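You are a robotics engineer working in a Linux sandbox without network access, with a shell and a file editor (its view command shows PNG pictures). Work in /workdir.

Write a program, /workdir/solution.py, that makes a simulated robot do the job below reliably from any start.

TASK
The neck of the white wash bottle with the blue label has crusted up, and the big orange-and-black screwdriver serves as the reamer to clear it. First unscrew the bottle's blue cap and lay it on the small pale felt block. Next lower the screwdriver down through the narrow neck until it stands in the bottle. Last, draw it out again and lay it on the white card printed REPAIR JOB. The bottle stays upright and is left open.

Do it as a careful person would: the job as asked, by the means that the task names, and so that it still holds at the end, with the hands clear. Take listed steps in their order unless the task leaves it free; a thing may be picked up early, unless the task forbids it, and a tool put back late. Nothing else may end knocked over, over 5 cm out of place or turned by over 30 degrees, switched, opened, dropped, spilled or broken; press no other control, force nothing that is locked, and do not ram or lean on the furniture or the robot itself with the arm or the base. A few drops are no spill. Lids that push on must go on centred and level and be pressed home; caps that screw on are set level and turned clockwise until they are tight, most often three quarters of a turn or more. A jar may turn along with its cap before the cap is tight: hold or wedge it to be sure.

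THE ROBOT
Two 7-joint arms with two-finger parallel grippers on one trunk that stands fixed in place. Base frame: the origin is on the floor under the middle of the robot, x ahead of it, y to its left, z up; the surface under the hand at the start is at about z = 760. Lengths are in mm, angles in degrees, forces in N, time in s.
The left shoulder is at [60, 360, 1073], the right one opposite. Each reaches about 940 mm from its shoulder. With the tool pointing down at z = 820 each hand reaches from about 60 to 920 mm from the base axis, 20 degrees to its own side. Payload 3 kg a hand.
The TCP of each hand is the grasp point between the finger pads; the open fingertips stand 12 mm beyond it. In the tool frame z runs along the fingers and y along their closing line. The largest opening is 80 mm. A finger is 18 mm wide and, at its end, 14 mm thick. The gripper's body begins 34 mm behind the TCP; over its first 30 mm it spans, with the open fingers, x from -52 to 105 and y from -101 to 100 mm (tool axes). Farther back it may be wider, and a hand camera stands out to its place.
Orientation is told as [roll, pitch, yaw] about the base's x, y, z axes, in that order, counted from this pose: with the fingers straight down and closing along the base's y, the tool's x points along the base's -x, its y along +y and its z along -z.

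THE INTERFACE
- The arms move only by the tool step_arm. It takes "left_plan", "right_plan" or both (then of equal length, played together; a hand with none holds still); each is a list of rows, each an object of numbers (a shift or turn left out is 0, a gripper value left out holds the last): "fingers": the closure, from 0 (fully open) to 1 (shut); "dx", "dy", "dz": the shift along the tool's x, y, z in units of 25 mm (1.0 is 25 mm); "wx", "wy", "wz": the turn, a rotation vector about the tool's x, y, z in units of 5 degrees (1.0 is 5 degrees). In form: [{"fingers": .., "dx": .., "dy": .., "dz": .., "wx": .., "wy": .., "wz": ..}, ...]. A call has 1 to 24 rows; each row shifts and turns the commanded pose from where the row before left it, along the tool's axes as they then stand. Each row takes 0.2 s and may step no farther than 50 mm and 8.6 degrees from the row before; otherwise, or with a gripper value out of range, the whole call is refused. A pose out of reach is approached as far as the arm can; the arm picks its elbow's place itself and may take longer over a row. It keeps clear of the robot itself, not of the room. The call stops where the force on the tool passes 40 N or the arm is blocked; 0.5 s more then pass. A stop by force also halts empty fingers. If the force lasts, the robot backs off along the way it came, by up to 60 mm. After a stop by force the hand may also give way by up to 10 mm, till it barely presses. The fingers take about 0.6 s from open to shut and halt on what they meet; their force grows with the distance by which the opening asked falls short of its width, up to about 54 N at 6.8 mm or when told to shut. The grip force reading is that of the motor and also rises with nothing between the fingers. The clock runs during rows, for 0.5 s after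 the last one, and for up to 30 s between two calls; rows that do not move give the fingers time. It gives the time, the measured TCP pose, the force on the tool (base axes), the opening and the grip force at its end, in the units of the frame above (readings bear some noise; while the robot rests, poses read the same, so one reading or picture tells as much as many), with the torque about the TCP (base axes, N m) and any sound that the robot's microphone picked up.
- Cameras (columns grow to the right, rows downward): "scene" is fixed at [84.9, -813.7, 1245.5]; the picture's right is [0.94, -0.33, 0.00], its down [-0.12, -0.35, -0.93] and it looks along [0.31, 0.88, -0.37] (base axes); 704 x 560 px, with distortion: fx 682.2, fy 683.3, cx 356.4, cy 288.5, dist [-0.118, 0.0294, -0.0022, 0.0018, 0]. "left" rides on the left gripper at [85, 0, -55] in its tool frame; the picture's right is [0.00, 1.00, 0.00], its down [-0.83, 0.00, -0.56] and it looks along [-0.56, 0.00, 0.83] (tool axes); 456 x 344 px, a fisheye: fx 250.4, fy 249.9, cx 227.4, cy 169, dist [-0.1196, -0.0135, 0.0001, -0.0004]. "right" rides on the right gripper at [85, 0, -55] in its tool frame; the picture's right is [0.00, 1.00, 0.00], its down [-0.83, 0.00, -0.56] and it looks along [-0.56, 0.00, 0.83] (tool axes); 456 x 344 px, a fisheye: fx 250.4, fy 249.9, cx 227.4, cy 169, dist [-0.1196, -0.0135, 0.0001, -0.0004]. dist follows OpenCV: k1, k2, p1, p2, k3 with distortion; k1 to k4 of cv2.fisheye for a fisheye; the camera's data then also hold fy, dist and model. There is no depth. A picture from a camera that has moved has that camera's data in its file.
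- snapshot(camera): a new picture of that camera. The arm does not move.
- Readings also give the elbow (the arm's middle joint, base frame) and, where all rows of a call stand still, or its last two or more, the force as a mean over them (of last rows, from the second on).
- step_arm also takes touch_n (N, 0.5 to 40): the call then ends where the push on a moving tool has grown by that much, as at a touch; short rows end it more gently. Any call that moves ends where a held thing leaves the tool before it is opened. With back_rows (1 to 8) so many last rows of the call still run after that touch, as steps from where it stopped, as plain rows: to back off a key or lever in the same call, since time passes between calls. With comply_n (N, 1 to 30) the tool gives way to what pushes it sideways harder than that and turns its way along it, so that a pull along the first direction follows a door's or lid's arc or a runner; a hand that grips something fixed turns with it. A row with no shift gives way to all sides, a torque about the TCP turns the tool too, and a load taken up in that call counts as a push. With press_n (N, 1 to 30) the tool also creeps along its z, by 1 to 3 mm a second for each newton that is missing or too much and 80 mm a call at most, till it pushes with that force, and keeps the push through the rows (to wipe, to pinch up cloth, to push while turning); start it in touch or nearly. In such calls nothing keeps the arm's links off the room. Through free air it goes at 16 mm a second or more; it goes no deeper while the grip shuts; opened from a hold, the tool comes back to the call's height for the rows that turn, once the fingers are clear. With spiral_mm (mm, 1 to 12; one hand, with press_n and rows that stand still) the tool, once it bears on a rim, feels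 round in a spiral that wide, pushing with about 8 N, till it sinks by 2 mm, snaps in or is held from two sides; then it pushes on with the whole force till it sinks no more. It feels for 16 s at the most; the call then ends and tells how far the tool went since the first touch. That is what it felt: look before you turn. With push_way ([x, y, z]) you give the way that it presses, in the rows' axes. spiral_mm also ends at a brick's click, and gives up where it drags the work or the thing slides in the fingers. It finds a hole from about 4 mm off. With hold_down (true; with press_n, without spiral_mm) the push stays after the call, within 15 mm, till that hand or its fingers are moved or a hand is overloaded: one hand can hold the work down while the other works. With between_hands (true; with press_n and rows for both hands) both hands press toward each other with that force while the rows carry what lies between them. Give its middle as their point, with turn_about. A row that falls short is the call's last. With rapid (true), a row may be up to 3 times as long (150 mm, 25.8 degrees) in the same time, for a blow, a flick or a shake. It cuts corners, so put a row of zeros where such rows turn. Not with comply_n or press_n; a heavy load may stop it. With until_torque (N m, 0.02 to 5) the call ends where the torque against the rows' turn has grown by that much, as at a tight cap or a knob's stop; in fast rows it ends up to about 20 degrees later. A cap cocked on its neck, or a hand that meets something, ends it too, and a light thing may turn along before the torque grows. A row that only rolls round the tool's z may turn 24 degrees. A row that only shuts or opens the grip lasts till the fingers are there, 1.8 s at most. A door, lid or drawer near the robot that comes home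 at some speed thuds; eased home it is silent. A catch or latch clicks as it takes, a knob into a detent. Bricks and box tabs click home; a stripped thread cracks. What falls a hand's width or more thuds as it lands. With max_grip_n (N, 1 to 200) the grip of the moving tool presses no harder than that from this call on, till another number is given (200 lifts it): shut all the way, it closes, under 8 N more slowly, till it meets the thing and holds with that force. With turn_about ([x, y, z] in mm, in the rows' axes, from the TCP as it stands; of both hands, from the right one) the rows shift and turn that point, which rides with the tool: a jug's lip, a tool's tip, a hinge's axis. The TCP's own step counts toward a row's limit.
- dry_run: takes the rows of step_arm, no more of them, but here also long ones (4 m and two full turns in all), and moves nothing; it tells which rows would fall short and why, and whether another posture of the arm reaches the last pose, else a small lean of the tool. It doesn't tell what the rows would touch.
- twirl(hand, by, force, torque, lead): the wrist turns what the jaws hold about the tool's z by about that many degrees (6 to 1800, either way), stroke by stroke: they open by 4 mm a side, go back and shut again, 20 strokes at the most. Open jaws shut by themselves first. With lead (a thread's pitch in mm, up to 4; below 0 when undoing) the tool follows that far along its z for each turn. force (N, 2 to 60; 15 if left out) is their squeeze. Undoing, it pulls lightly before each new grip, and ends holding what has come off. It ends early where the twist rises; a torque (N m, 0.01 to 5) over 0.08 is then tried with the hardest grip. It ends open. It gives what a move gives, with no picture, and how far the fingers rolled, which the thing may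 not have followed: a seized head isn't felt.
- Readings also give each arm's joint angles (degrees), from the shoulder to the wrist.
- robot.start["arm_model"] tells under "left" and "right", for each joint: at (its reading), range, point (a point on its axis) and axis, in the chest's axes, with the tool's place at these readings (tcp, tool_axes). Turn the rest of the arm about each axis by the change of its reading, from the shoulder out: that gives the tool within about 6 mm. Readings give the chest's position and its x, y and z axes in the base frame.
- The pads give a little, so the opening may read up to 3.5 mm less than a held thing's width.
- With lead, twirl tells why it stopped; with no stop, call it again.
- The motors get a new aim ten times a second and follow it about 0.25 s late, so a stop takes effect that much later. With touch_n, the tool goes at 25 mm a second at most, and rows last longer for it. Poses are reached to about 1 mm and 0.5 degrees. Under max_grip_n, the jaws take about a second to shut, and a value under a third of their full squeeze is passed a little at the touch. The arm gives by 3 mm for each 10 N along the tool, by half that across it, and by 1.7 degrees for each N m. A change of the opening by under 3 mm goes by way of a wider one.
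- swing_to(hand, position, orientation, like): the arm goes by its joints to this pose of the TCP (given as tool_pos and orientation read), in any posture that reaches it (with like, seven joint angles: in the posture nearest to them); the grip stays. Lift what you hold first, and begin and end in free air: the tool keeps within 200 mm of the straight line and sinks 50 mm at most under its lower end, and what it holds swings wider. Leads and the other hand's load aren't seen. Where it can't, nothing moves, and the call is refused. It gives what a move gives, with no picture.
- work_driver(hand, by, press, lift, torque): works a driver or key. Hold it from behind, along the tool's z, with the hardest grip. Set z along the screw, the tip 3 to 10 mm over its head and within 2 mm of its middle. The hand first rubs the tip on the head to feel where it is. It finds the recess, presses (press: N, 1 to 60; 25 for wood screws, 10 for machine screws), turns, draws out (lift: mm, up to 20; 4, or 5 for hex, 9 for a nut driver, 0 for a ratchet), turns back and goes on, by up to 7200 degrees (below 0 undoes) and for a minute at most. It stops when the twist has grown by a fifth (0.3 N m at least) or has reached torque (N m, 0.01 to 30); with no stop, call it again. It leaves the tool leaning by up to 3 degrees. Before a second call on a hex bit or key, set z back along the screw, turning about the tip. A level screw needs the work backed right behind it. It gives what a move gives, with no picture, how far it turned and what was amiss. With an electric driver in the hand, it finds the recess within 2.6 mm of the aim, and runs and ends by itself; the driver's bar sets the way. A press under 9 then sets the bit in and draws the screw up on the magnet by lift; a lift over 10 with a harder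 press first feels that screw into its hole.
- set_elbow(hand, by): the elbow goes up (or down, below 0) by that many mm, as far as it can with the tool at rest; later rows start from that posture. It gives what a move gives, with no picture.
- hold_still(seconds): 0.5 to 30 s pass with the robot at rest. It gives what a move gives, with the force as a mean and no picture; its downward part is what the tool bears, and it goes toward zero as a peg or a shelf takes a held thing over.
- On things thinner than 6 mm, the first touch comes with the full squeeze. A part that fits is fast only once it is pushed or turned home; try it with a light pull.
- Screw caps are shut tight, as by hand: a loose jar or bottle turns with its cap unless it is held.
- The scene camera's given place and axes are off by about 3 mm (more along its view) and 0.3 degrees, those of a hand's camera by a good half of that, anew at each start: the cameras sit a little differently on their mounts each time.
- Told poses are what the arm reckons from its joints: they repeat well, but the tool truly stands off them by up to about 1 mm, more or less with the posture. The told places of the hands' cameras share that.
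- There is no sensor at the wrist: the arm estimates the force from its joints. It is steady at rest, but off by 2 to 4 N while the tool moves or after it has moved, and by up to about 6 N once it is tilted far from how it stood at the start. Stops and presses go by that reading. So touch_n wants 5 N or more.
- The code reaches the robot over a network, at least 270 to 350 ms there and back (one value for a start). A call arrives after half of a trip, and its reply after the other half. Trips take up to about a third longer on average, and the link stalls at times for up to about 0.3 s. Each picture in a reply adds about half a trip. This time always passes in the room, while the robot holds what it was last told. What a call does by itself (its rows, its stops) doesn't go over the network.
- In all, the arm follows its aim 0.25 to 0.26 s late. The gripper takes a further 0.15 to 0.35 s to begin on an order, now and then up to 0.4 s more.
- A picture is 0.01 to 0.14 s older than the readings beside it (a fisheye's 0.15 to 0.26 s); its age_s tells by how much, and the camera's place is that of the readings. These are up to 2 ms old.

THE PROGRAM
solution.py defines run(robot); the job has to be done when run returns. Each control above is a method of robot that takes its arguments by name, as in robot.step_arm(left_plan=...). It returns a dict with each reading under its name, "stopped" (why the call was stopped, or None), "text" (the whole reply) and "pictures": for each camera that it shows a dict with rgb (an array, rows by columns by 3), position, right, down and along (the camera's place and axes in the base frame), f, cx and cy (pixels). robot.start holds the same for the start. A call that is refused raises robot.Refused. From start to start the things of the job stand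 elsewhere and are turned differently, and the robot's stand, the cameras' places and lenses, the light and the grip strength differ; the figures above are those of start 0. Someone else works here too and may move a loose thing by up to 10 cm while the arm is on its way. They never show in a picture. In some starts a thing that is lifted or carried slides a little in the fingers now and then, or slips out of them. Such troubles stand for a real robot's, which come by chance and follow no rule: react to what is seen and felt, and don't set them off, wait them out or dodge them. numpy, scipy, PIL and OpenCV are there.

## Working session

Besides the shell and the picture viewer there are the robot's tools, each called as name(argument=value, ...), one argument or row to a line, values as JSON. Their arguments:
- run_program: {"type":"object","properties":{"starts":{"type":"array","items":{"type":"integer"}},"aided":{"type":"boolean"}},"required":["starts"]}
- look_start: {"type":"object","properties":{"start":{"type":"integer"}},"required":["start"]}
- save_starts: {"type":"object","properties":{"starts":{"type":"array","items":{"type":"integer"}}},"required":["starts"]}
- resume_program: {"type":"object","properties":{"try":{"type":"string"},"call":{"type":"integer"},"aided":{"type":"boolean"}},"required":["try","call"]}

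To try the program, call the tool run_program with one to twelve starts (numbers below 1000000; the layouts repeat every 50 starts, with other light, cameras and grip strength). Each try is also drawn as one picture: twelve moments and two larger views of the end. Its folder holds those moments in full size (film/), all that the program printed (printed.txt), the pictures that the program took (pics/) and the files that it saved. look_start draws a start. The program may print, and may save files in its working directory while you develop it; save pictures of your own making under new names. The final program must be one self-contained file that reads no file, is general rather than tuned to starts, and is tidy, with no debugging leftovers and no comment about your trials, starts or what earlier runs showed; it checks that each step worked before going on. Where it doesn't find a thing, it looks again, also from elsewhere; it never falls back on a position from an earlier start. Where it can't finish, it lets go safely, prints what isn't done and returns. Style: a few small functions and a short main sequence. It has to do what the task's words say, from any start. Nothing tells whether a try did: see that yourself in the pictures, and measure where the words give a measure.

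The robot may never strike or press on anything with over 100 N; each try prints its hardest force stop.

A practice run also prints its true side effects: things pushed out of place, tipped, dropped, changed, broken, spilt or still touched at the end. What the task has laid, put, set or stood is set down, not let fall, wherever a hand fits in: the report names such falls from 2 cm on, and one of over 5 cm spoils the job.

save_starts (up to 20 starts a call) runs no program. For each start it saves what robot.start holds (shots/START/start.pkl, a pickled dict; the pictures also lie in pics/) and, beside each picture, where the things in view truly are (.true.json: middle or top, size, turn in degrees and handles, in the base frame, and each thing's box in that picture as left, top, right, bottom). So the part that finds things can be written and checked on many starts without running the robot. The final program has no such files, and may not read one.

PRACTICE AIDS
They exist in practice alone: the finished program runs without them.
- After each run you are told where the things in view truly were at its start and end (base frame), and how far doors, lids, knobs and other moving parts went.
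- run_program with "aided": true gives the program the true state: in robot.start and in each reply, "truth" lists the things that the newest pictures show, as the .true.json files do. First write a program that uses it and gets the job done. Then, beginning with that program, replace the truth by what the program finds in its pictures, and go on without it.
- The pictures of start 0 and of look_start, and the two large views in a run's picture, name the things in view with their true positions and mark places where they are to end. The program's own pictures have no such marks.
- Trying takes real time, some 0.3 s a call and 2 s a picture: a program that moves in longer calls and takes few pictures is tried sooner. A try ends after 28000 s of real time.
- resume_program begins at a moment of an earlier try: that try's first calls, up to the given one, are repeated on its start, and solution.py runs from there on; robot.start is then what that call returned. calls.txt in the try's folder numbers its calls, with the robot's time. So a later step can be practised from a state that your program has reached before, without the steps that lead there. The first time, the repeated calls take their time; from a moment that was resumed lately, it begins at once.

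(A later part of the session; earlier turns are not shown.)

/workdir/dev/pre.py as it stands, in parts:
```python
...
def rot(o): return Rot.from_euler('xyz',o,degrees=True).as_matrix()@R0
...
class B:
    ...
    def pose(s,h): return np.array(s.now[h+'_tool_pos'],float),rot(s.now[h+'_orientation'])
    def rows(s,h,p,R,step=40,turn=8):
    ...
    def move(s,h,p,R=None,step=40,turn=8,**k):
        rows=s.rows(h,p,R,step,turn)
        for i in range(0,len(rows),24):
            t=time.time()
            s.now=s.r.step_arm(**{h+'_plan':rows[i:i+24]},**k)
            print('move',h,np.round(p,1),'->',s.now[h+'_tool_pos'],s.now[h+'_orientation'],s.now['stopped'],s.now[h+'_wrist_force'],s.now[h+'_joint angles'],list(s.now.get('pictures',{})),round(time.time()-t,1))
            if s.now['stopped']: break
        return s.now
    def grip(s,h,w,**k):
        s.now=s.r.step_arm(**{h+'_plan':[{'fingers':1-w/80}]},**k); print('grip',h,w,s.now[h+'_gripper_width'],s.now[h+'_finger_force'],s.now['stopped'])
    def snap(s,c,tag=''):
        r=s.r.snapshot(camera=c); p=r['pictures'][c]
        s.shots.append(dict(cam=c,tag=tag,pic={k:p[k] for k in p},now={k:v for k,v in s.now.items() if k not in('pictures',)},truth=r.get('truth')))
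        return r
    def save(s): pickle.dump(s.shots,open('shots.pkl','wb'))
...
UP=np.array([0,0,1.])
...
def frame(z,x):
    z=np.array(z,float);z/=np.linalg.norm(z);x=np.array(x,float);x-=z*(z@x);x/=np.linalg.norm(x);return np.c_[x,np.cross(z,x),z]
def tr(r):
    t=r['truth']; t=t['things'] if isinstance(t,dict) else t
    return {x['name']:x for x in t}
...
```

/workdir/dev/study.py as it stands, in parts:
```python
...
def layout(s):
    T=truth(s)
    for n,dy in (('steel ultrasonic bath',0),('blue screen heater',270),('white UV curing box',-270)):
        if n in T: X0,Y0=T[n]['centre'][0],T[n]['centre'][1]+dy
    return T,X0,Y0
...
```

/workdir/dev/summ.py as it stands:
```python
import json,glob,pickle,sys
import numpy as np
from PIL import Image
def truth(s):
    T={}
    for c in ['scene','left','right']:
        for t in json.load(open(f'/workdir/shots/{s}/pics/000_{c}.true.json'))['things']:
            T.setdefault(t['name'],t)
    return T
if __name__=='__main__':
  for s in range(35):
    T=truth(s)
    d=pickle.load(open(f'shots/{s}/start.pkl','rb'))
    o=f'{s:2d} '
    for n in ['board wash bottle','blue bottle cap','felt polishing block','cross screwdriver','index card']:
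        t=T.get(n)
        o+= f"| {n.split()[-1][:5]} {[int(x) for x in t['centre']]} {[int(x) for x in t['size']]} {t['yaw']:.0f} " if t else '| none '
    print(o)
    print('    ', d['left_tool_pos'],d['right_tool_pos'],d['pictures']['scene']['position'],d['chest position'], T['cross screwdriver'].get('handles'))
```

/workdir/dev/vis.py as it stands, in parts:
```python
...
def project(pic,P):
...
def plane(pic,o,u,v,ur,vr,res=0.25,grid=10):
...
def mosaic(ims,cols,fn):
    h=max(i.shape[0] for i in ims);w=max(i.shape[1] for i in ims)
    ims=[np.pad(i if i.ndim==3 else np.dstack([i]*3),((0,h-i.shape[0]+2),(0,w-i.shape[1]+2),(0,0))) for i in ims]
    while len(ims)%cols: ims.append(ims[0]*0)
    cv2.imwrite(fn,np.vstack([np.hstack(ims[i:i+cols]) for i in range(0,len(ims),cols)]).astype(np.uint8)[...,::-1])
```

View /workdir/dev/m.png

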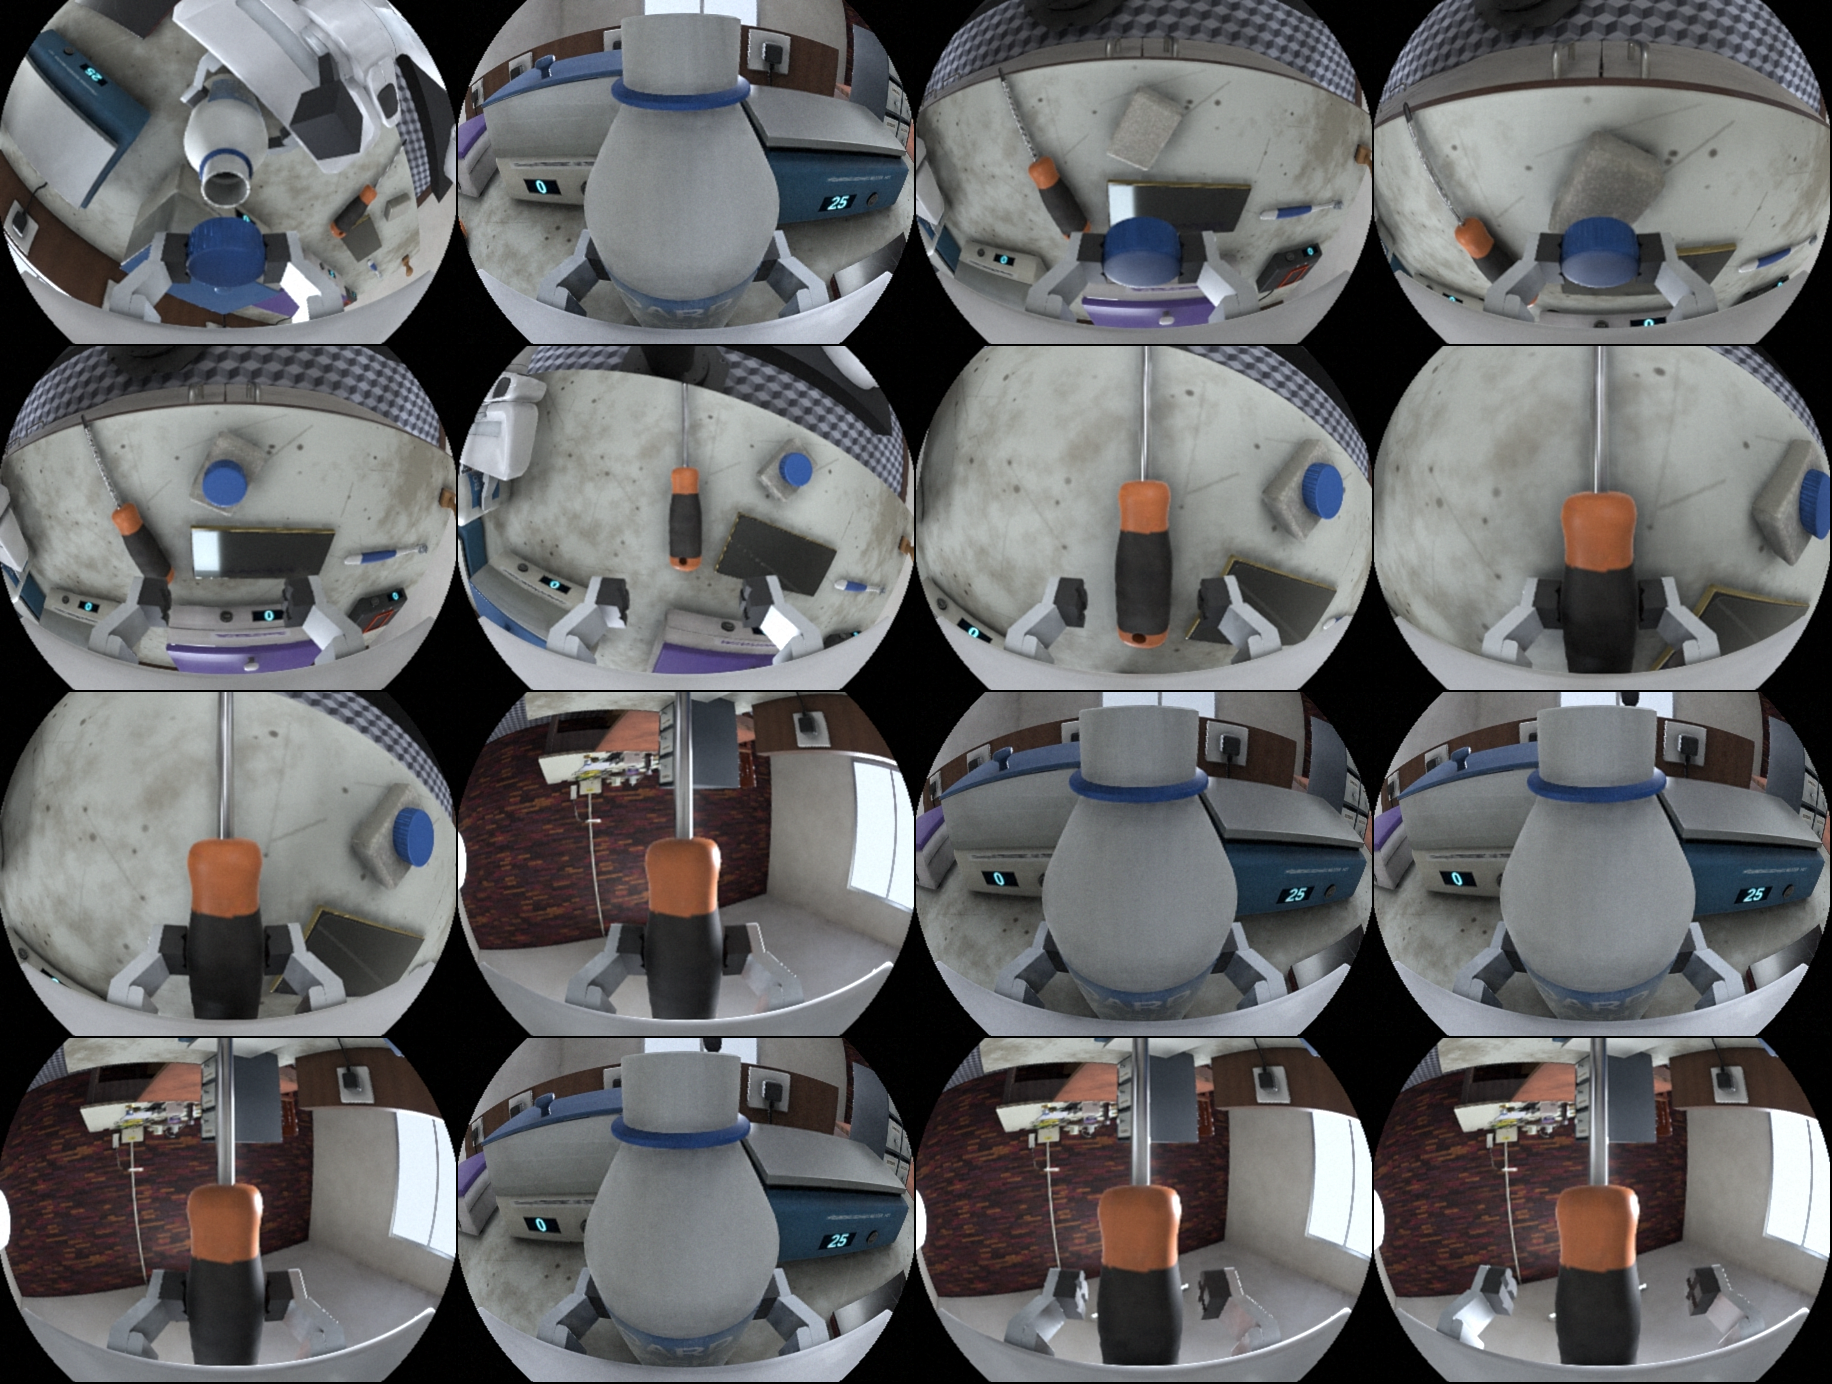

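```bash
cd /workdir; sed -n 18,70p runs/006_start13/calls.txt | tr '\n' ';'; python3 -c "
import sys; sys.path.insert(0,'dev')
from vis import *; from summ import truth
ims=[]
for s in (0,5,8,9,17,27):
  T=truth(s);sd=T['cross screwdriver'];a=np.radians(sd['yaw']);u=np.array([np.cos(a),np.sin(a),0])
  d=pickle.load(open(f'shots/{s}/start.pkl','rb'))['pictures']['scene']
  ims.append(plane(d,sd['centre'],u,[0,0,-1],(-110,110),(-40,40),.33))
mosaic(ims,2,'dev/m.png')"
```

```text
18 56.1 s snapshot;19 56.7 s snapshot;20 58.2 s hold_still;21 59.8 s step_arm;22 60.1 s snapshot;23 60.7 s snapshot;24 64.5 s step_arm;25 64.8 s snapshot;26 66.7 s step_arm;27 67.1 s snapshot;28 68.4 s step_arm;29 68.7 s snapshot;30 70.4 s step_arm;31 72.0 s step_arm;32 72.4 s snapshot;33 73.0 s snapshot;34 74.9 s step_arm;35 75.2 s snapshot;36 77.0 s step_arm;37 77.4 s snapshot;38 80.0 s step_arm;39 82.0 s step_arm;40 82.4 s snapshot;41 82.9 s snapshot;42 84.5 s step_arm;43 84.9 s snapshot;44 85.5 s snapshot;45 88.2 s step_arm;46 94.9 s step_arm;47 95.3 s snapshot;48 95.8 s snapshot;49 96.4 s snapshot;50 97.7 s step_arm;51 100.0 s step_arm;52 100.4 s snapshot;53 101.0 s snapshot;54 102.5 s step_arm;55 102.9 s snapshot;56 103.4 s snapshot;57 104.0 s snapshot;58 105.6 s step_arm;59 106.0 s snapshot;60 106.6 s snapshot;61 108.2 s step_arm;62 112.1 s hold_still;63 112.6 s snapshot;64 113.2 s snapshot;
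```

View /workdir/dev/m.png

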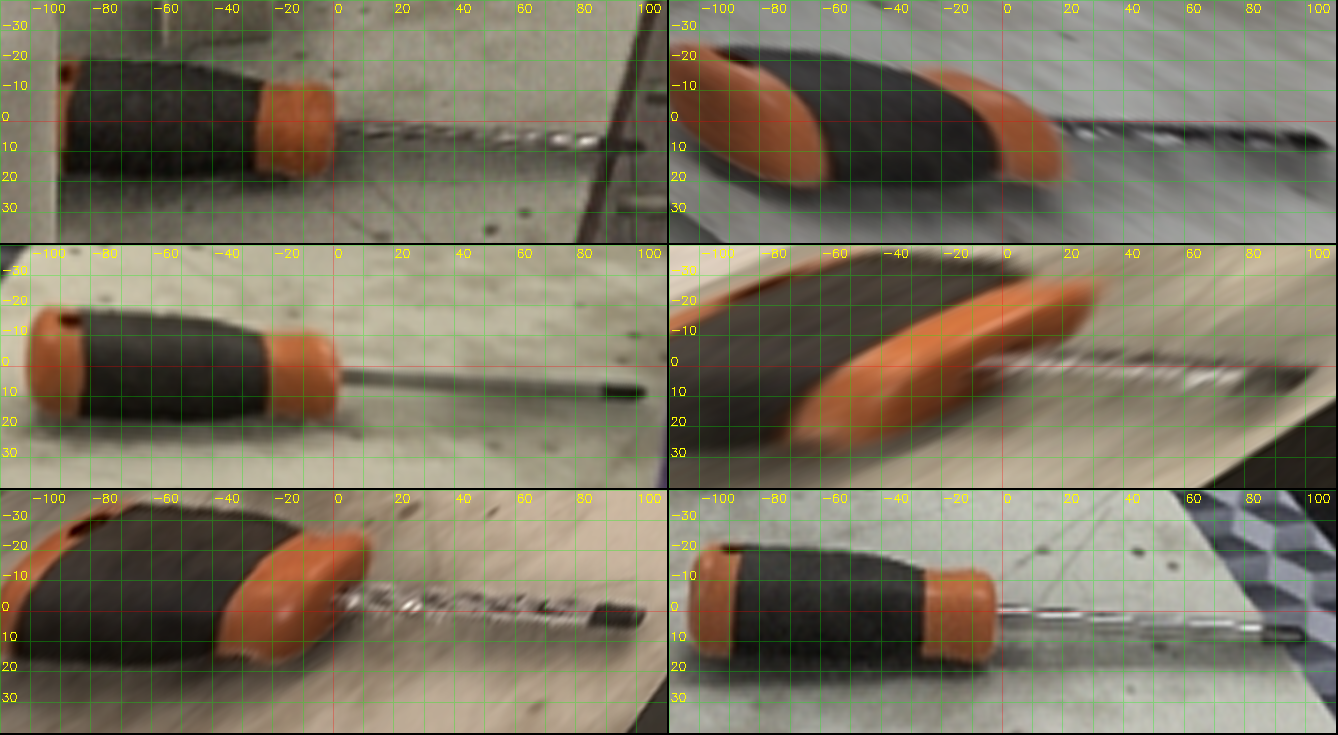

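```bash
cd /workdir; cat dev/pre.py > solution.py; cat >> solution.py <<'E'
def show(b,tag):
    T=tr(b.snap('right',tag))
    for n in ['board wash bottle','cross screwdriver']:
        if n in T: print('   ',tag,n,{k:v for k,v in T[n].items() if k in('centre','yaw','tilt','foot_top_z','handles')})
def run(robot):
    b=B(robot);b.now=robot.hold_still(seconds=.5)
    bt=np.array([436,-87.5,0.])
    p,R=b.pose('right');b.grip('right',80);b.move('right',p-R[:,2]*80);b.move('right',p-R[:,2]*100+UP*150)
    a=np.radians(-163);u=np.array([np.cos(a),np.sin(a),0]);c=np.array([357,160,773.])
    pit=np.radians(20);R=frame(-UP*np.cos(pit)+u*np.sin(pit),u);P=np.array([402.4,174.2,776.5])
    u=u-UP*.052;tip=R.T@(c+u*102-P);ax=R.T@u;pit+=.052
    h=np.array([0.17,-.985,0]);R2=frame(h*np.cos(pit)-UP*np.sin(pit),-UP);print(R2@ax)
    b.move('left',bt+UP*940-R2@tip,R2)
    b.move('left',bt+UP*940-R2@tip,R2);show(b,'over');b.snap('left','over')
    b.move('left',bt+UP*900-R2@tip,R2,step=5,touch_n=6);show(b,'in')
    b.move('left',bt+UP*780-R2@tip,R2,step=5,touch_n=6);show(b,'down');b.snap('left','down')
    b.grip('left',40);show(b,'open');b.snap('left','open')
    b.grip('left',80);b.now=robot.hold_still(seconds=3);show(b,'open2');b.snap('left','open2')
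    p,R=b.pose('right');b.move('right',p+UP*70);show(b,'open3')
    p,R=b.pose('left');b.move('left',p-R[:,2]*60);show(b,'away');b.snap('left','away')
    b.snap('scene')
    b.save()
E
```

```text
(no output)
```

resume_program(
  try="006_start13",
  call=45,
  aided=true,
)

```text
start 13: the program ran to its end; ended at 123 s after 26 calls; force stops 1, the hardest at 55 N; side effects: none; picture: runs/007_start13/film.png
truly, at the start (base frame, mm): board wash bottle middle [436.0, -87.0, 839.0], turned -104.0 degrees; felt polishing block middle [326.0, 261.0, 772.0], turned -27.0 degrees; cross screwdriver middle [357.0, 160.0, 775.0], turned -163.0 degrees; wash bottle top [436.0, -87.0, 764.0], turned -104.0 degrees; index card middle [335.0, -170.0, 761.0], turned 90.0 degrees; ultrasonic bath lid middle [579.0, 20.0, 883.0], turned to -0.0 degrees (shut 0.0, open 105.0); curing box lid middle [580.0, 290.0, 836.0], turned to -0.0 degrees (shut 0.0, open 105.0); white UV curing box plug middle [823.0, 290.0, 860.0], turned -90.0 degrees; steel ultrasonic bath plug middle [823.0, 20.0, 860.0], turned -90.0 degrees; steel ultrasonic bath middle [580.0, 20.0, 820.0], turned 90.0 degrees; white UV curing box middle [580.0, 290.0, 794.0], turned 90.0 degrees; mics drawer middle [727.0, -493.0, 944.0], slid to 0.0 (shut 0.0, open 95.0); steel ultrasonic bath cord middle [739.0, 29.0, 774.0]; white UV curing box cord middle [743.0, 299.0, 774.0]; blue bottle cap middle [436.0, -87.0, 913.0], turned -104.0 degrees; blue screen heater middle [580.0, -250.0, 800.0], turned 90.0 degrees
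truly, at the end (base frame, mm): board wash bottle middle [436.0, -88.0, 839.0], turned -105.0 degrees; felt polishing block middle [326.0, 261.0, 772.0], turned -27.0 degrees; cross screwdriver middle [435.0, -86.0, 917.0], turned -177.0 degrees; wash bottle top [436.0, -88.0, 764.0], turned -105.0 degrees; index card middle [335.0, -170.0, 761.0], turned 90.0 degrees; ultrasonic bath lid middle [579.0, 20.0, 883.0], turned to -0.0 degrees (shut 0.0, open 105.0); ultrasonic bath key middle [526.0, -10.0, 787.0], slid to -0.0 (shut 0.0, open 2.0); steel ultrasonic bath middle [580.0, 20.0, 820.0], turned 90.0 degrees; cracked screen middle [415.0, -280.0, 768.0], turned 94.0 degrees; red broken phone middle [415.0, -280.0, 763.0], turned 94.0 degrees; blue screen heater middle [580.0, -250.0, 800.0], turned 90.0 degrees; blue bottle cap middle [324.0, 260.0, 793.0], turned 122.0 degrees; curing box key middle [516.0, 260.0, 785.0], slid to -0.0 (shut 0.0, open 2.0); curing box lid middle [580.0, 290.0, 836.0], turned to -0.0 degrees (shut 0.0, open 105.0); steel ultrasonic bath cord middle [739.0, 29.0, 774.0]; clear glass guard middle [425.0, 300.0, 769.0], turned 87.0 degrees
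truly, parts that move: ultrasonic bath lid turns from 0 (shut) to 105 (open) degrees: -0 at the start, -0 to -0 on the way, -0 at the end; curing box lid turns from 0 (shut) to 105 (open) degrees: -0 at the start, -0 to -0 on the way, -0 at the end; mics drawer slides from 0 (shut) to 95 (open) mm: 0 at the start, 0 to 0 on the way, 0 at the end; ultrasonic bath key slides from 0 (shut) to 2 (open) mm: -0 at the start, -0 to -0 on the way, -0 at the end; screen heater key slides from 0 (shut) to 2 (open) mm: -0 at the start, -0 to -0 on the way, -0 at the end; curing box key slides from 0 (shut) to 2 (open) mm: -0 at the start, -0 to -0 on the way, -0 at the end
e {'centre': [436.0, -88.0, 839.0], 'yaw': -105.0, 'tilt': 0, 'foot_top_z': [760.0, 918.0]}
    in cross screwdriver {'centre': [435.0, -85.0, 1002.0], 'yaw': 104.0, 'tilt': 87, 'foot_top_z': [900.0, 1105.0], 'handles': [[436.0, -88.0, 1059.0]]}
move left [436.1 -86.5 929.8] -> [435.9, -86.5, 988.1] [0.1, -66.9, -80.7] stopped in row 15 (left hand): the force on the tool changed by as much as was asked (hand on the other arm); the commanded pose now lies on the row's line, as far along as the tool got [-1.8, 0.6, -0.3] [150.9, -49.3, -112.6, 143.0, -33.4, -26.4, -32.7] [] 11.3
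    down board wash bottle {'centre': [436.0, -88.0, 839.0], 'yaw': -105.0, 'tilt': 0, 'foot_top_z': [760.0, 918.0]}
    down cross screwdriver {'centre': [435.0, -85.0, 940.0], 'yaw': 110.0, 'tilt': 87, 'foot_top_z': [837.0, 1043.0], 'handles': [[436.0, -89.0, 996.0]]}
grip left 40 40.3 0.1 None
    open board wash bottle {'centre': [436.0, -88.0, 839.0], 'yaw': -105.0, 'tilt': 0, 'foot_top_z': [760.0, 918.0]}
    open cross screwdriver {'centre': [435.0, -86.0, 917.0], 'yaw': -177.0, 'tilt': 90, 'foot_top_z': [814.0, 1019.0], 'handles': [[436.0, -86.0, 973.0]]}
grip left 80 79.9 0.0 None
    open2 board wash bottle {'centre': [436.0, -88.0, 839.0], 'yaw': -105.0, 'tilt': 0, 'foot_top_z': [760.0, 918.0]}
    open2 cross screwdriver {'centre': [435.0, -86.0, 917.0], 'yaw': -177.0, 'tilt': 90, 'foot_top_z': [814.0, 1019.0], 'handles': [[436.0, -86.0, 973.0]]}
move right [ 332.3  -86.6 1053.4] -> [330.9, -91.1, 1005.2] [34.8, 84.9, -145.5] stopped in row 2 (left hand): the force on the tool passed its limit at 55 N (the readings are from after the stop) (hand on the other arm); the commanded pose is now the measured one [-0.9, -5.6, 1.5] [83.7, -16.7, -10.8, 168.6, -103.9, 81.4, -30.8] [] 3.0
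    open3 board wash bottle {'centre': [436.0, -88.0, 839.0], 'yaw': -105.0, 'tilt': 0, 'foot_top_z': [760.0, 918.0]}
    open3 cross screwdriver {'centre': [435.0, -86.0, 917.0], 'yaw': -177.0, 'tilt': 90, 'foot_top_z': [814.0, 1019.0], 'handles': [[436.0, -86.0, 973.0]]}
move left [ 427.   -36.7 1025.9] -> [426.3, -34.8, 1024.1] [-7.6, -65.5, -73.2] None [0.3, 1.0, -0.5] [132.1, -49.7, -100.4, 150.5, -37.8, -18.0, -27.6] [] 2.7
    away board wash bottle {'centre': [436.0, -88.0, 839.0], 'yaw': -105.0, 'tilt': 0, 'foot_top_z': [760.0, 918.0]}
    away cross screwdriver {'centre': [435.0, -86.0, 917.0], 'yaw': -177.0, 'tilt': 90, 'foot_top_z': [814.0, 1019.0], 'handles': [[436.0, -86.0, 973.0]]}
```

```bash
cd /workdir; d=$(ls -d runs/*start13 | tail -1); cut -c1-330 $d/printed.txt;  python3 -c "
import sys; sys.path.insert(0,'dev')
from vis import *
S=pickle.load(open('$d/shots.pkl','rb'))
S=[s for s in S if s['cam']!='scene'];print([(s['cam'],s['tag']) for s in S])
mosaic([s['pic']['rgb'] for s in S],4,'dev/m.png')"
```

```text
grip right 80 79.7 0.1 None
move right [352.5 -87.1 834. ] -> [352.3, -88.0, 834.3] [1.9, 87.2, -178.1] None [-0.5, -2.2, -0.1] [86.2, 27.5, -12.7, 154.4, -105.5, 82.0, 2.8] [] 2.5
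move right [332.5 -87.  984.9] -> [332.9, -86.7, 985.3] [4.0, 87.1, -176.0] None [2.4, -3.0, -0.4] [85.9, -10.7, -12.4, 167.6, -104.9, 83.1, -22.8] [] 3.7
[-3.47646027e-05  2.01430198e-04 -1.00135107e+00]
move left [ 436.1  -86.5 1089.8] -> [436.4, -86.5, 1089.1] [-0.2, -67.0, -79.9] None [-1.9, -0.3, 0.6] [138.0, -41.7, -98.1, 140.5, -48.3, -16.7, -8.6] [] 9.9
move left [ 436.1  -86.5 1089.8] -> [436.7, -86.7, 1089.9] [-0.4, -66.9, -79.7] None [-1.4, -0.7, -0.1] [137.9, -41.8, -98.0, 140.4, -48.2, -16.5, -8.5] [] 1.8
    over board wash bottle {'centre': [436.0, -88.0, 839.0], 'yaw': -105.0, 'tilt': 0, 'foot_top_z': [760.0, 918.0]}
    over cross screwdriver {'centre': [436.0, -86.0, 1042.0], 'yaw': 113.0, 'tilt': 87, 'foot_top_z': [940.0, 1145.0], 'handles': [[437.0, -89.0, 1099.0]]}
move left [ 436.1  -86.5 1049.8] -> [436.2, -86.2, 1050.0] [0.8, -67.0, -80.8] None [0.4, 0.0, 0.7] [144.9, -40.6, -106.8, 141.3, -46.1, -23.0, -12.6] [] 5.0
    in board wash bottle {'centre': [436.0, -88.0, 839.0], 'yaw': -105.0, 'tilt': 0, 'foot_top_z': [760.0, 918.0]}
    in cross screwdriver {'centre': [435.0, -85.0, 1002.0], 'yaw': 104.0, 'tilt': 87, 'foot_top_z': [900.0, 1105.0], 'handles': [[436.0, -88.0, 1059.0]]}
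move left [436.1 -86.5 929.8] -> [435.9, -86.5, 988.1] [0.1, -66.9, -80.7] stopped in row 15 (left hand): the force on the tool changed by as much as was asked (hand on the other arm); the commanded pose now lies on the row's line, as far along as the tool got [-1.8, 0.6, -0.3] [150.9, -49.3, -112.6, 143.0, -33.4, -26.4, -32.7] 
    down board wash bottle {'centre': [436.0, -88.0, 839.0], 'yaw': -105.0, 'tilt': 0, 'foot_top_z': [760.0, 918.0]}
    down cross screwdriver {'centre': [435.0, -85.0, 940.0], 'yaw': 110.0, 'tilt': 87, 'foot_top_z': [837.0, 1043.0], 'handles': [[436.0, -89.0, 996.0]]}
grip left 40 40.3 0.1 None
    open board wash bottle {'centre': [436.0, -88.0, 839.0], 'yaw': -105.0, 'tilt': 0, 'foot_top_z': [760.0, 918.0]}
    open cross screwdriver {'centre': [435.0, -86.0, 917.0], 'yaw': -177.0, 'tilt': 90, 'foot_top_z': [814.0, 1019.0], 'handles': [[436.0, -86.0, 973.0]]}
grip left 80 79.9 0.0 None
    open2 board wash bottle {'centre': [436.0, -88.0, 839.0], 'yaw': -105.0, 'tilt': 0, 'foot_top_z': [760.0, 918.0]}
    open2 cross screwdriver {'centre': [435.0, -86.0, 917.0], 'yaw': -177.0, 'tilt': 90, 'foot_top_z': [814.0, 1019.0], 'handles': [[436.0, -86.0, 973.0]]}
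move right [ 332.3  -86.6 1053.4] -> [330.9, -91.1, 1005.2] [34.8, 84.9, -145.5] stopped in row 2 (left hand): the force on the tool passed its limit at 55 N (the readings are from after the stop) (hand on the other arm); the commanded pose is now the measured one [-0.9, -5.6, 1.5] [83.7, -16.7, -10.8, 168.6, -103.9, 81.4, -30.8
    open3 board wash bottle {'centre': [436.0, -88.0, 839.0], 'yaw': -105.0, 'tilt': 0, 'foot_top_z': [760.0, 918.0]}
    open3 cross screwdriver {'centre': [435.0, -86.0, 917.0], 'yaw': -177.0, 'tilt': 90, 'foot_top_z': [814.0, 1019.0], 'handles': [[436.0, -86.0, 973.0]]}
move left [ 427.   -36.7 1025.9] -> [426.3, -34.8, 1024.1] [-7.6, -65.5, -73.2] None [0.3, 1.0, -0.5] [132.1, -49.7, -100.4, 150.5, -37.8, -18.0, -27.6] [] 2.7
    away board wash bottle {'centre': [436.0, -88.0, 839.0], 'yaw': -105.0, 'tilt': 0, 'foot_top_z': [760.0, 918.0]}
    away cross screwdriver {'centre': [435.0, -86.0, 917.0], 'yaw': -177.0, 'tilt': 90, 'foot_top_z': [814.0, 1019.0], 'handles': [[436.0, -86.0, 973.0]]}
[('right', 'over'), ('left', 'over'), ('right', 'in'), ('right', 'down'), ('left', 'down'), ('right', 'open'), ('left', 'open'), ('right', 'open2'), ('left', 'open2'), ('right', 'open3'), ('right', 'away'), ('left', 'away')]
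```

View /workdir/dev/m.png

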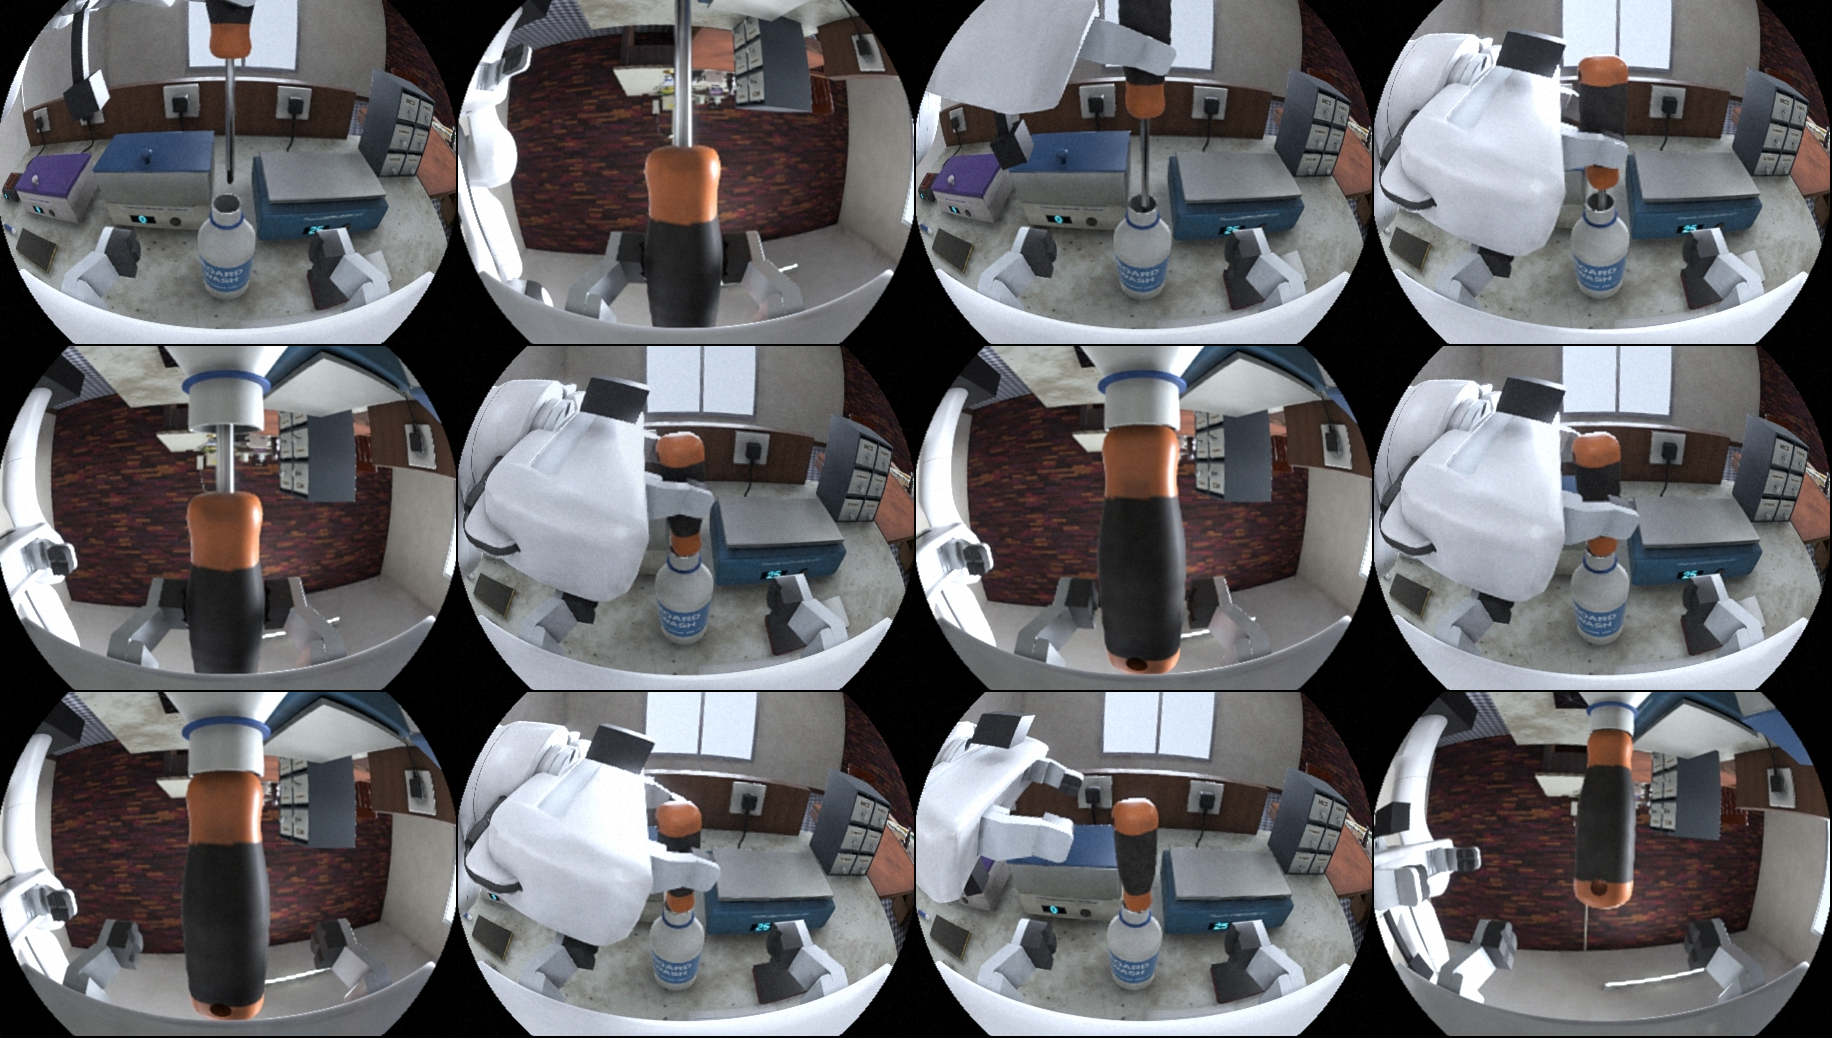

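```bash
cd /workdir; ls . dev runs; python3 - <<'E'
import sys; sys.path.insert(0,'dev')
from vis import *
# pole and head of the robot from two scene views
def ray(pic,uv):
    from scipy.optimize import least_squares
    f=lambda a: project(pic,pic['position']+pic['along']+a[0]*pic['right']+a[1]*pic['down'])-uv
    a=least_squares(f,[0,0]).x; return pic['along']+a[0]*pic['right']+a[1]*pic['down']
def hit(pic,uv,z): d=ray(pic,np.array(uv,float)); return pic['position']+d*(z-pic['position'][2])/d[2]
P=lambda s: pickle.load(open(f'shots/{s}/start.pkl','rb'))['pictures']['scene']
print('pole',hit(P(2),(176,327),742),hit(P(2),(165,327),742),hit(P(3),(116,352),742))
print('platform corners',hit(P(1),(522,421),740),hit(P(1),(681,392),740))
print('bench corners',hit(P(1),(521,464),760), 'X0,Y0=630,20', 'stamp',hit(P(1),(461,452),760),'charger',hit(P(1),(300,425),795))
p=P(11);d=ray(p,np.array([522.,40]));print('head',p['position']+d*(0-p['position'][1])/d[1])
d=ray(p,np.array([490.,55]));print('head',p['position']+d*(0-p['position'][1])/d[1])
d=ray(p,np.array([557.,25]));print('head',p['position']+d*(0-p['position'][1])/d[1])
from summ import truth
print(truth(12)['grey spares cabinet'],truth(9)['toothbrush'],truth(9)['gold phone'])
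E
```

```text
.:
dev
pics
runs
shots
solution.py
start0

dev:
base.py
kin.py
lay.png
lay.py
m.png
m0.png
m1.png
pre.py
study.py
study2.py
study3.py
summ.py
vis.py

runs:
002_start1
004_start0
005_start13
006_start13
007_start13
pole [-164.32678424   -3.84525256  742.        ] [-179.81412188  -21.28431264  742.        ] [-151.74450574   -9.93662794  742.        ]
platform corners [180.43402588 461.15816905 740.        ] [-230.3012145   453.56396441  740.        ]
bench corners [316.48779824 657.59511786 760.        ] X0,Y0=630,20 stamp [379.58278898 582.74577374 760.        ] charger [611.21470084 464.47630788 795.        ]
head [-133.7603716     0.         1537.21339275]
head [ -41.70487749    0.         1495.33825888]
head [-238.35543866    0.         1581.44091604]
{'name': 'grey spares cabinet', 'centre': [782.0, -485.0, 880.0], 'size': [172.0, 134.0, 240.0], 'yaw': 90.0, 'tilt': 0, 'foot_top_z': [760.0, 1000.0], 'box': [694, 338, 726, 498]} {'name': 'toothbrush', 'centre': [490.0, 550.0, 768.0], 'size': [190.0, 15.0, 17.0], 'yaw': 90.0, 'tilt': 0, 'foot_top_z': [760.0, 777.0], 'handles': [[490.0, 512.0, 764.0]], 'box': [380, 557, 416, 588]} {'name': 'gold phone', 'centre': [475.0, 350.0, 764.0], 'size': [152.0, 72.0, 8.0], 'yaw': 87.0, 'tilt': 0, 'foot_top_z': [760.0, 768.0], 'box': [299, 447, 415, 548]}
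```

```bash
cd /workdir; python3 - <<'E' > dev/anchors.py
import sys; sys.path.insert(0,'dev')
from study import layout
D={}
for s in range(35):
    T,X0,Y0=layout(s); D[tuple(T['board wash bottle']['centre'][:2])]=(X0,Y0,T['felt polishing block']['centre'][:2])
print('ANCH=',D)
E
cat dev/pre.py dev/anchors.py > solution.py; cat >> solution.py <<'E'
def both(b,pl,pr,R):
    L=b.rows('left',pl,R,45);Rr=b.rows('right',pr,R,45);n=max(len(L),len(Rr))
    L+=[{}]*(n-len(L)+1);Rr+=[{}]*(n-len(Rr)+1)
    b.now=b.r.step_arm(left_plan=L,right_plan=Rr);print(b.now['left_tool_pos'],b.now['right_tool_pos'],b.now['stopped'])
def run(robot):
    b=B(robot);T=tr(robot.start)
    key=min(ANCH,key=lambda k:np.hypot(*(np.array(k)-T['board wash bottle']['centre'][:2])));X0,Y0,k=ANCH[key]
    C=np.array([85,0,-55.])
    R=rot([0,10,0]);both(b,[380,220,1200]-R@C,[380,-150,1200]-R@C,R);b.snap('left','lookout');b.snap('right','lookout')
    R=rot([0,25 if X0<700 else 10,0]);x=X0-225
    both(b,[x,Y0+260,1090]-R@C,[x,Y0-100,1090]-R@C,R);b.snap('left','s1');b.snap('right','s1')
    both(b,[x,Y0+70,1090]-R@C,[x,Y0-290,1090]-R@C,R);b.snap('left','s2');b.snap('right','s2')
    both(b,[k[0]-15,k[1],1070]-R@C,[x,Y0-420,1090]-R@C,R);b.snap('left','block')
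    b.save()
E
```

```text
(no output)
```

run_program(
  starts=[0,1,2,3,4,5,6,7,8,9,10,11],
  aided=true,
)

```text
start 0: the program ran to its end; ended at 12 s after 11 calls; force stops 0; side effects: none; picture: runs/008_start0/film.png
truly, at the start (base frame, mm): board wash bottle middle [381.0, -119.0, 839.0], turned 82.0 degrees; felt polishing block middle [374.0, 111.0, 772.0], turned 75.0 degrees; cross screwdriver middle [305.0, 18.0, 775.0], turned 171.0 degrees; wash bottle top [381.0, -119.0, 764.0], turned 82.0 degrees; index card middle [285.0, -170.0, 761.0], turned 90.0 degrees; blue bottle cap middle [381.0, -119.0, 913.0], turned 82.0 degrees; ultrasonic bath lid middle [529.0, 20.0, 883.0], turned to -0.0 degrees (shut 0.0, open 105.0); ultrasonic bath key middle [476.0, -10.0, 787.0], slid to -0.0 (shut 0.0, open 2.0); steel ultrasonic bath middle [530.0, 20.0, 820.0], turned 90.0 degrees; curing box key middle [466.0, 260.0, 785.0], slid to -0.0 (shut 0.0, open 2.0); curing box lid middle [530.0, 290.0, 836.0], turned to -0.0 degrees (shut 0.0, open 105.0); screen heater key middle [454.0, -280.0, 788.0], slid to -0.0 (shut 0.0, open 2.0); blue screen heater middle [530.0, -250.0, 800.0], turned 90.0 degrees; mics drawer middle [677.0, -493.0, 944.0], slid to 0.0 (shut 0.0, open 95.0); white UV curing box middle [530.0, 290.0, 794.0], turned 90.0 degrees; cracked screen middle [365.0, -280.0, 768.0], turned 94.0 degrees
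truly, at the end (base frame, mm): board wash bottle middle [381.0, -119.0, 839.0], turned 82.0 degrees; felt polishing block middle [374.0, 111.0, 772.0], turned 75.0 degrees; cross screwdriver middle [305.0, 18.0, 775.0], turned 171.0 degrees; wash bottle top [381.0, -119.0, 764.0], turned 82.0 degrees; index card middle [285.0, -170.0, 761.0], turned 90.0 degrees; ultrasonic bath lid middle [529.0, 20.0, 883.0], turned to -0.0 degrees (shut 0.0, open 105.0); steel ultrasonic bath middle [530.0, 20.0, 820.0], turned 90.0 degrees; ultrasonic bath key middle [476.0, -10.0, 787.0], slid to -0.0 (shut 0.0, open 2.0); blue bottle cap middle [381.0, -119.0, 913.0], turned 82.0 degrees; curing box key middle [466.0, 260.0, 785.0], slid to -0.0 (shut 0.0, open 2.0); curing box lid middle [530.0, 290.0, 836.0], turned to -0.0 degrees (shut 0.0, open 105.0); screen heater key middle [454.0, -280.0, 788.0], slid to -0.0 (shut 0.0, open 2.0); cracked screen middle [365.0, -280.0, 768.0], turned 94.0 degrees; red broken phone middle [365.0, -280.0, 763.0], turned 94.0 degrees; clear glass guard middle [375.0, 300.0, 769.0], turned 87.0 degrees; white UV curing box middle [530.0, 290.0, 794.0], turned 90.0 degrees
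truly, parts that move: ultrasonic bath lid turns from 0 (shut) to 105 (open) degrees: -0 at the start, -0 to -0 on the way, -0 at the end; ultrasonic bath key slides from 0 (shut) to 2 (open) mm: -0 at the start, -0 to -0 on the way, -0 at the end; curing box key slides from 0 (shut) to 2 (open) mm: -0 at the start, -0 to -0 on the way, -0 at the end; curing box lid turns from 0 (shut) to 105 (open) degrees: -0 at the start, -0 to -0 on the way, -0 at the end; screen heater key slides from 0 (shut) to 2 (open) mm: -0 at the start, -0 to -0 on the way, -0 at the end; mics drawer slides from 0 (shut) to 95 (open) mm: 0 at the start, 0 to 0 on the way, 0 at the end
[454.4, 219.6, 1131.1] [453.8, -149.9, 1131.5] None
[358.2, 280.6, 1005.2] [359.2, -80.2, 1003.5] None
[358.4, 90.3, 1004.1] [358.6, -270.4, 1003.4] None
[413.6, 110.5, 983.9] [359.6, -399.8, 1004.8] None

start 1: the program ran to its end; ended at 11 s after 11 calls; force stops 0; side effects: none; picture: runs/008_start1/film.png
truly, at the start (base frame, mm): board wash bottle middle [394.0, 60.0, 839.0], turned -179.0 degrees; felt polishing block middle [372.0, 166.0, 772.0], turned -103.0 degrees; cross screwdriver middle [470.0, 100.0, 775.0], turned 90.0 degrees; wash bottle top [394.0, 60.0, 764.0], turned -179.0 degrees; index card middle [438.0, -102.0, 761.0], turned -106.0 degrees; curing box lid middle [630.0, 290.0, 836.0], turned to -0.0 degrees (shut 0.0, open 105.0); blue screen heater middle [630.0, -250.0, 800.0], turned 90.0 degrees; curing box key middle [566.0, 260.0, 785.0], slid to -0.0 (shut 0.0, open 2.0); clear glass guard middle [475.0, 300.0, 769.0], turned 87.0 degrees; blue bottle cap middle [394.0, 60.0, 913.0], turned -179.0 degrees; gold phone middle [475.0, 300.0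, 764.0], turned 87.0 degrees; screen heater key middle [554.0, -280.0, 788.0], slid to -0.0 (shut 0.0, open 2.0); ultrasonic bath lid middle [629.0, 20.0, 883.0], turned to -0.0 degrees (shut 0.0, open 105.0); white UV curing box middle [630.0, 290.0, 794.0], turned 90.0 degrees; cracked screen middle [465.0, -280.0, 768.0], turned 94.0 degrees; red broken phone middle [465.0, -280.0, 763.0], turned 94.0 degrees
truly, at the end (base frame, mm): board wash bottle middle [394.0, 60.0, 839.0], turned -179.0 degrees; felt polishing block middle [372.0, 166.0, 772.0], turned -103.0 degrees; cross screwdriver middle [470.0, 100.0, 775.0], turned 90.0 degrees; wash bottle top [394.0, 60.0, 764.0], turned -179.0 degrees; index card middle [438.0, -102.0, 761.0], turned -106.0 degrees; blue bottle cap middle [394.0, 60.0, 913.0], turned -179.0 degrees; clear glass guard middle [475.0, 300.0, 769.0], turned 87.0 degrees; cracked screen middle [465.0, -280.0, 768.0], turned 94.0 degrees; screen heater key middle [554.0, -280.0, 788.0], slid to -0.0 (shut 0.0, open 2.0); gold phone middle [475.0, 300.0, 764.0], turned 87.0 degrees; red broken phone middle [465.0, -280.0, 763.0], turned 94.0 degrees; curing box key middle [566.0, 260.0, 785.0], slid to -0.0 (shut 0.0, open 2.0); ultrasonic bath lid middle [629.0, 20.0, 883.0], turned to -0.0 degrees (shut 0.0, open 105.0); curing box lid middle [630.0, 290.0, 836.0], turned to -0.0 degrees (shut 0.0, open 105.0); blue screen heater middle [630.0, -250.0, 800.0], turned 90.0 degrees; ultrasonic bath key middle [576.0, -10.0, 787.0], slid to -0.0 (shut 0.0, open 2.0)
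truly, parts that move: curing box lid turns from 0 (shut) to 105 (open) degrees: -0 at the start, -0 to -0 on the way, -0 at the end; curing box key slides from 0 (shut) to 2 (open) mm: -0 at the start, -0 to -0 on the way, -0 at the end; screen heater key slides from 0 (shut) to 2 (open) mm: -0 at the start, -0 to -0 on the way, -0 at the end; ultrasonic bath lid turns from 0 (shut) to 105 (open) degrees: -0 at the start, -0 to -0 on the way, -0 at the end; ultrasonic bath key slides from 0 (shut) to 2 (open) mm: -0 at the start, -0 to -0 on the way, -0 at the end
[453.8, 220.0, 1130.8] [453.8, -150.5, 1131.4] None
[458.9, 281.0, 1004.0] [458.7, -79.8, 1003.5] None
[460.0, 89.0, 1005.4] [458.6, -269.6, 1005.9] None
[409.9, 166.4, 983.8] [458.6, -400.3, 1004.3] None

start 2: the program ran to its end; ended at 11 s after 11 calls; force stops 0; side effects: none; picture: runs/008_start2/film.png
truly, at the start (base frame, mm): board wash bottle middle [327.0, 142.0, 839.0], turned 144.0 degrees; felt polishing block middle [329.0, 328.0, 772.0], turned 22.0 degrees; cross screwdriver middle [420.0, 200.0, 775.0], turned 90.0 degrees; wash bottle top [327.0, 142.0, 764.0], turned 144.0 degrees; index card middle [331.0, -3.0, 761.0], turned -82.0 degrees; blue bottle cap middle [327.0, 142.0, 913.0], turned 144.0 degrees; ultrasonic bath lid middle [579.0, 120.0, 883.0], turned to -0.0 degrees (shut 0.0, open 105.0); curing box lid middle [580.0, 390.0, 836.0], turned to -0.0 degrees (shut 0.0, open 105.0); cracked screen middle [415.0, -180.0, 768.0], turned 94.0 degrees; blue screen heater middle [580.0, -150.0, 800.0], turned 90.0 degrees; red broken phone middle [415.0, -180.0, 763.0], turned 94.0 degrees; clear glass guard middle [425.0, 400.0, 769.0], turned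 87.0 degrees; gold phone middle [425.0, 400.0, 764.0], turned 87.0 degrees; white UV curing box middle [580.0, 390.0, 794.0], turned 90.0 degrees; steel ultrasonic bath middle [580.0, 120.0, 820.0], turned 90.0 degrees
truly, at the end (base frame, mm): board wash bottle middle [327.0, 142.0, 839.0], turned 144.0 degrees; felt polishing block middle [329.0, 328.0, 772.0], turned 22.0 degrees; cross screwdriver middle [420.0, 200.0, 775.0], turned 90.0 degrees; wash bottle top [327.0, 142.0, 764.0], turned 144.0 degrees; index card middle [331.0, -3.0, 761.0], turned -82.0 degrees; blue bottle cap middle [327.0, 142.0, 913.0], turned 144.0 degrees; clear glass guard middle [425.0, 400.0, 769.0], turned 87.0 degrees; gold phone middle [425.0, 400.0, 764.0], turned 87.0 degrees; curing box key middle [516.0, 360.0, 785.0], slid to -0.0 (shut 0.0, open 2.0); screen heater key middle [503.0, -180.0, 788.0], slid to -0.0 (shut 0.0, open 2.0); cracked screen middle [415.0, -180.0, 768.0], turned 94.0 degrees; curing box lid middle [580.0, 390.0, 836.0], turned to -0.0 degrees (shut 0.0, open 105.0); red broken phone middle [415.0, -180.0, 763.0], turned 94.0 degrees; white UV curing box middle [580.0, 390.0, 794.0], turned 90.0 degrees; blue screen heater middle [580.0, -150.0, 800.0], turned 90.0 degrees; ultrasonic bath lid middle [579.0, 120.0, 883.0], turned to -0.0 degrees (shut 0.0, open 105.0)
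truly, parts that move: ultrasonic bath lid turns from 0 (shut) to 105 (open) degrees: -0 at the start, -0 to -0 on the way, -0 at the end; curing box lid turns from 0 (shut) to 105 (open) degrees: -0 at the start, -0 to -0 on the way, -0 at the end; mics drawer slides from 0 (shut) to 95 (open) mm: 0 at the start, 0 to 0 on the way, 0 at the end; curing box key slides from 0 (shut) to 2 (open) mm: -0 at the start, -0 to -0 on the way, -0 at the end; ultrasonic bath key slides from 0 (shut) to 2 (open) mm: -0 at the start, -0 to -0 on the way, -0 at the end; screen heater key slides from 0 (shut) to 2 (open) mm: -0 at the start, -0 to -0 on the way, -0 at the end
[454.0, 219.2, 1131.1] [454.4, -150.5, 1131.0] None
[409.0, 381.2, 1004.3] [408.1, 20.2, 1004.6] None
[408.6, 190.1, 1003.5] [408.5, -170.4, 1004.0] None
[367.9, 327.6, 984.6] [408.4, -299.5, 1004.4] None

start 3: the program ran to its end; ended at 12 s after 11 calls; force stops 0; side effects: none; picture: runs/008_start3/film.png
truly, at the start (base frame, mm): board wash bottle middle [348.0, 156.0, 839.0], turned -127.0 degrees; felt polishing block middle [307.0, 338.0, 772.0], turned -7.0 degrees; cross screwdriver middle [420.0, 150.0, 775.0], turned 90.0 degrees; wash bottle top [348.0, 156.0, 764.0], turned -127.0 degrees; index card middle [313.0, -41.0, 761.0], turned 96.0 degrees; curing box lid middle [580.0, 340.0, 836.0], turned to -0.0 degrees (shut 0.0, open 105.0); clear glass guard middle [425.0, 350.0, 769.0], turned 87.0 degrees; blue bottle cap middle [348.0, 156.0, 913.0], turned -127.0 degrees; gold phone middle [425.0, 350.0, 764.0], turned 87.0 degrees; curing box key middle [516.0, 310.0, 785.0], slid to -0.0 (shut 0.0, open 2.0); ultrasonic bath lid middle [579.0, 70.0,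 883.0], turned to -0.0 degrees (shut 0.0, open 105.0); toothbrush middle [440.0, 550.0, 768.0], turned 90.0 degrees; white UV curing box middle [580.0, 340.0, 794.0], turned 90.0 degrees; battery charger key middle [533.0, 550.0, 782.0], slid to -0.0 (shut 0.0, open 2.0); blue screen heater middle [580.0, -200.0, 800.0], turned 90.0 degrees; blue screen heater plug middle [823.0, -200.0, 860.0], turned -90.0 degrees
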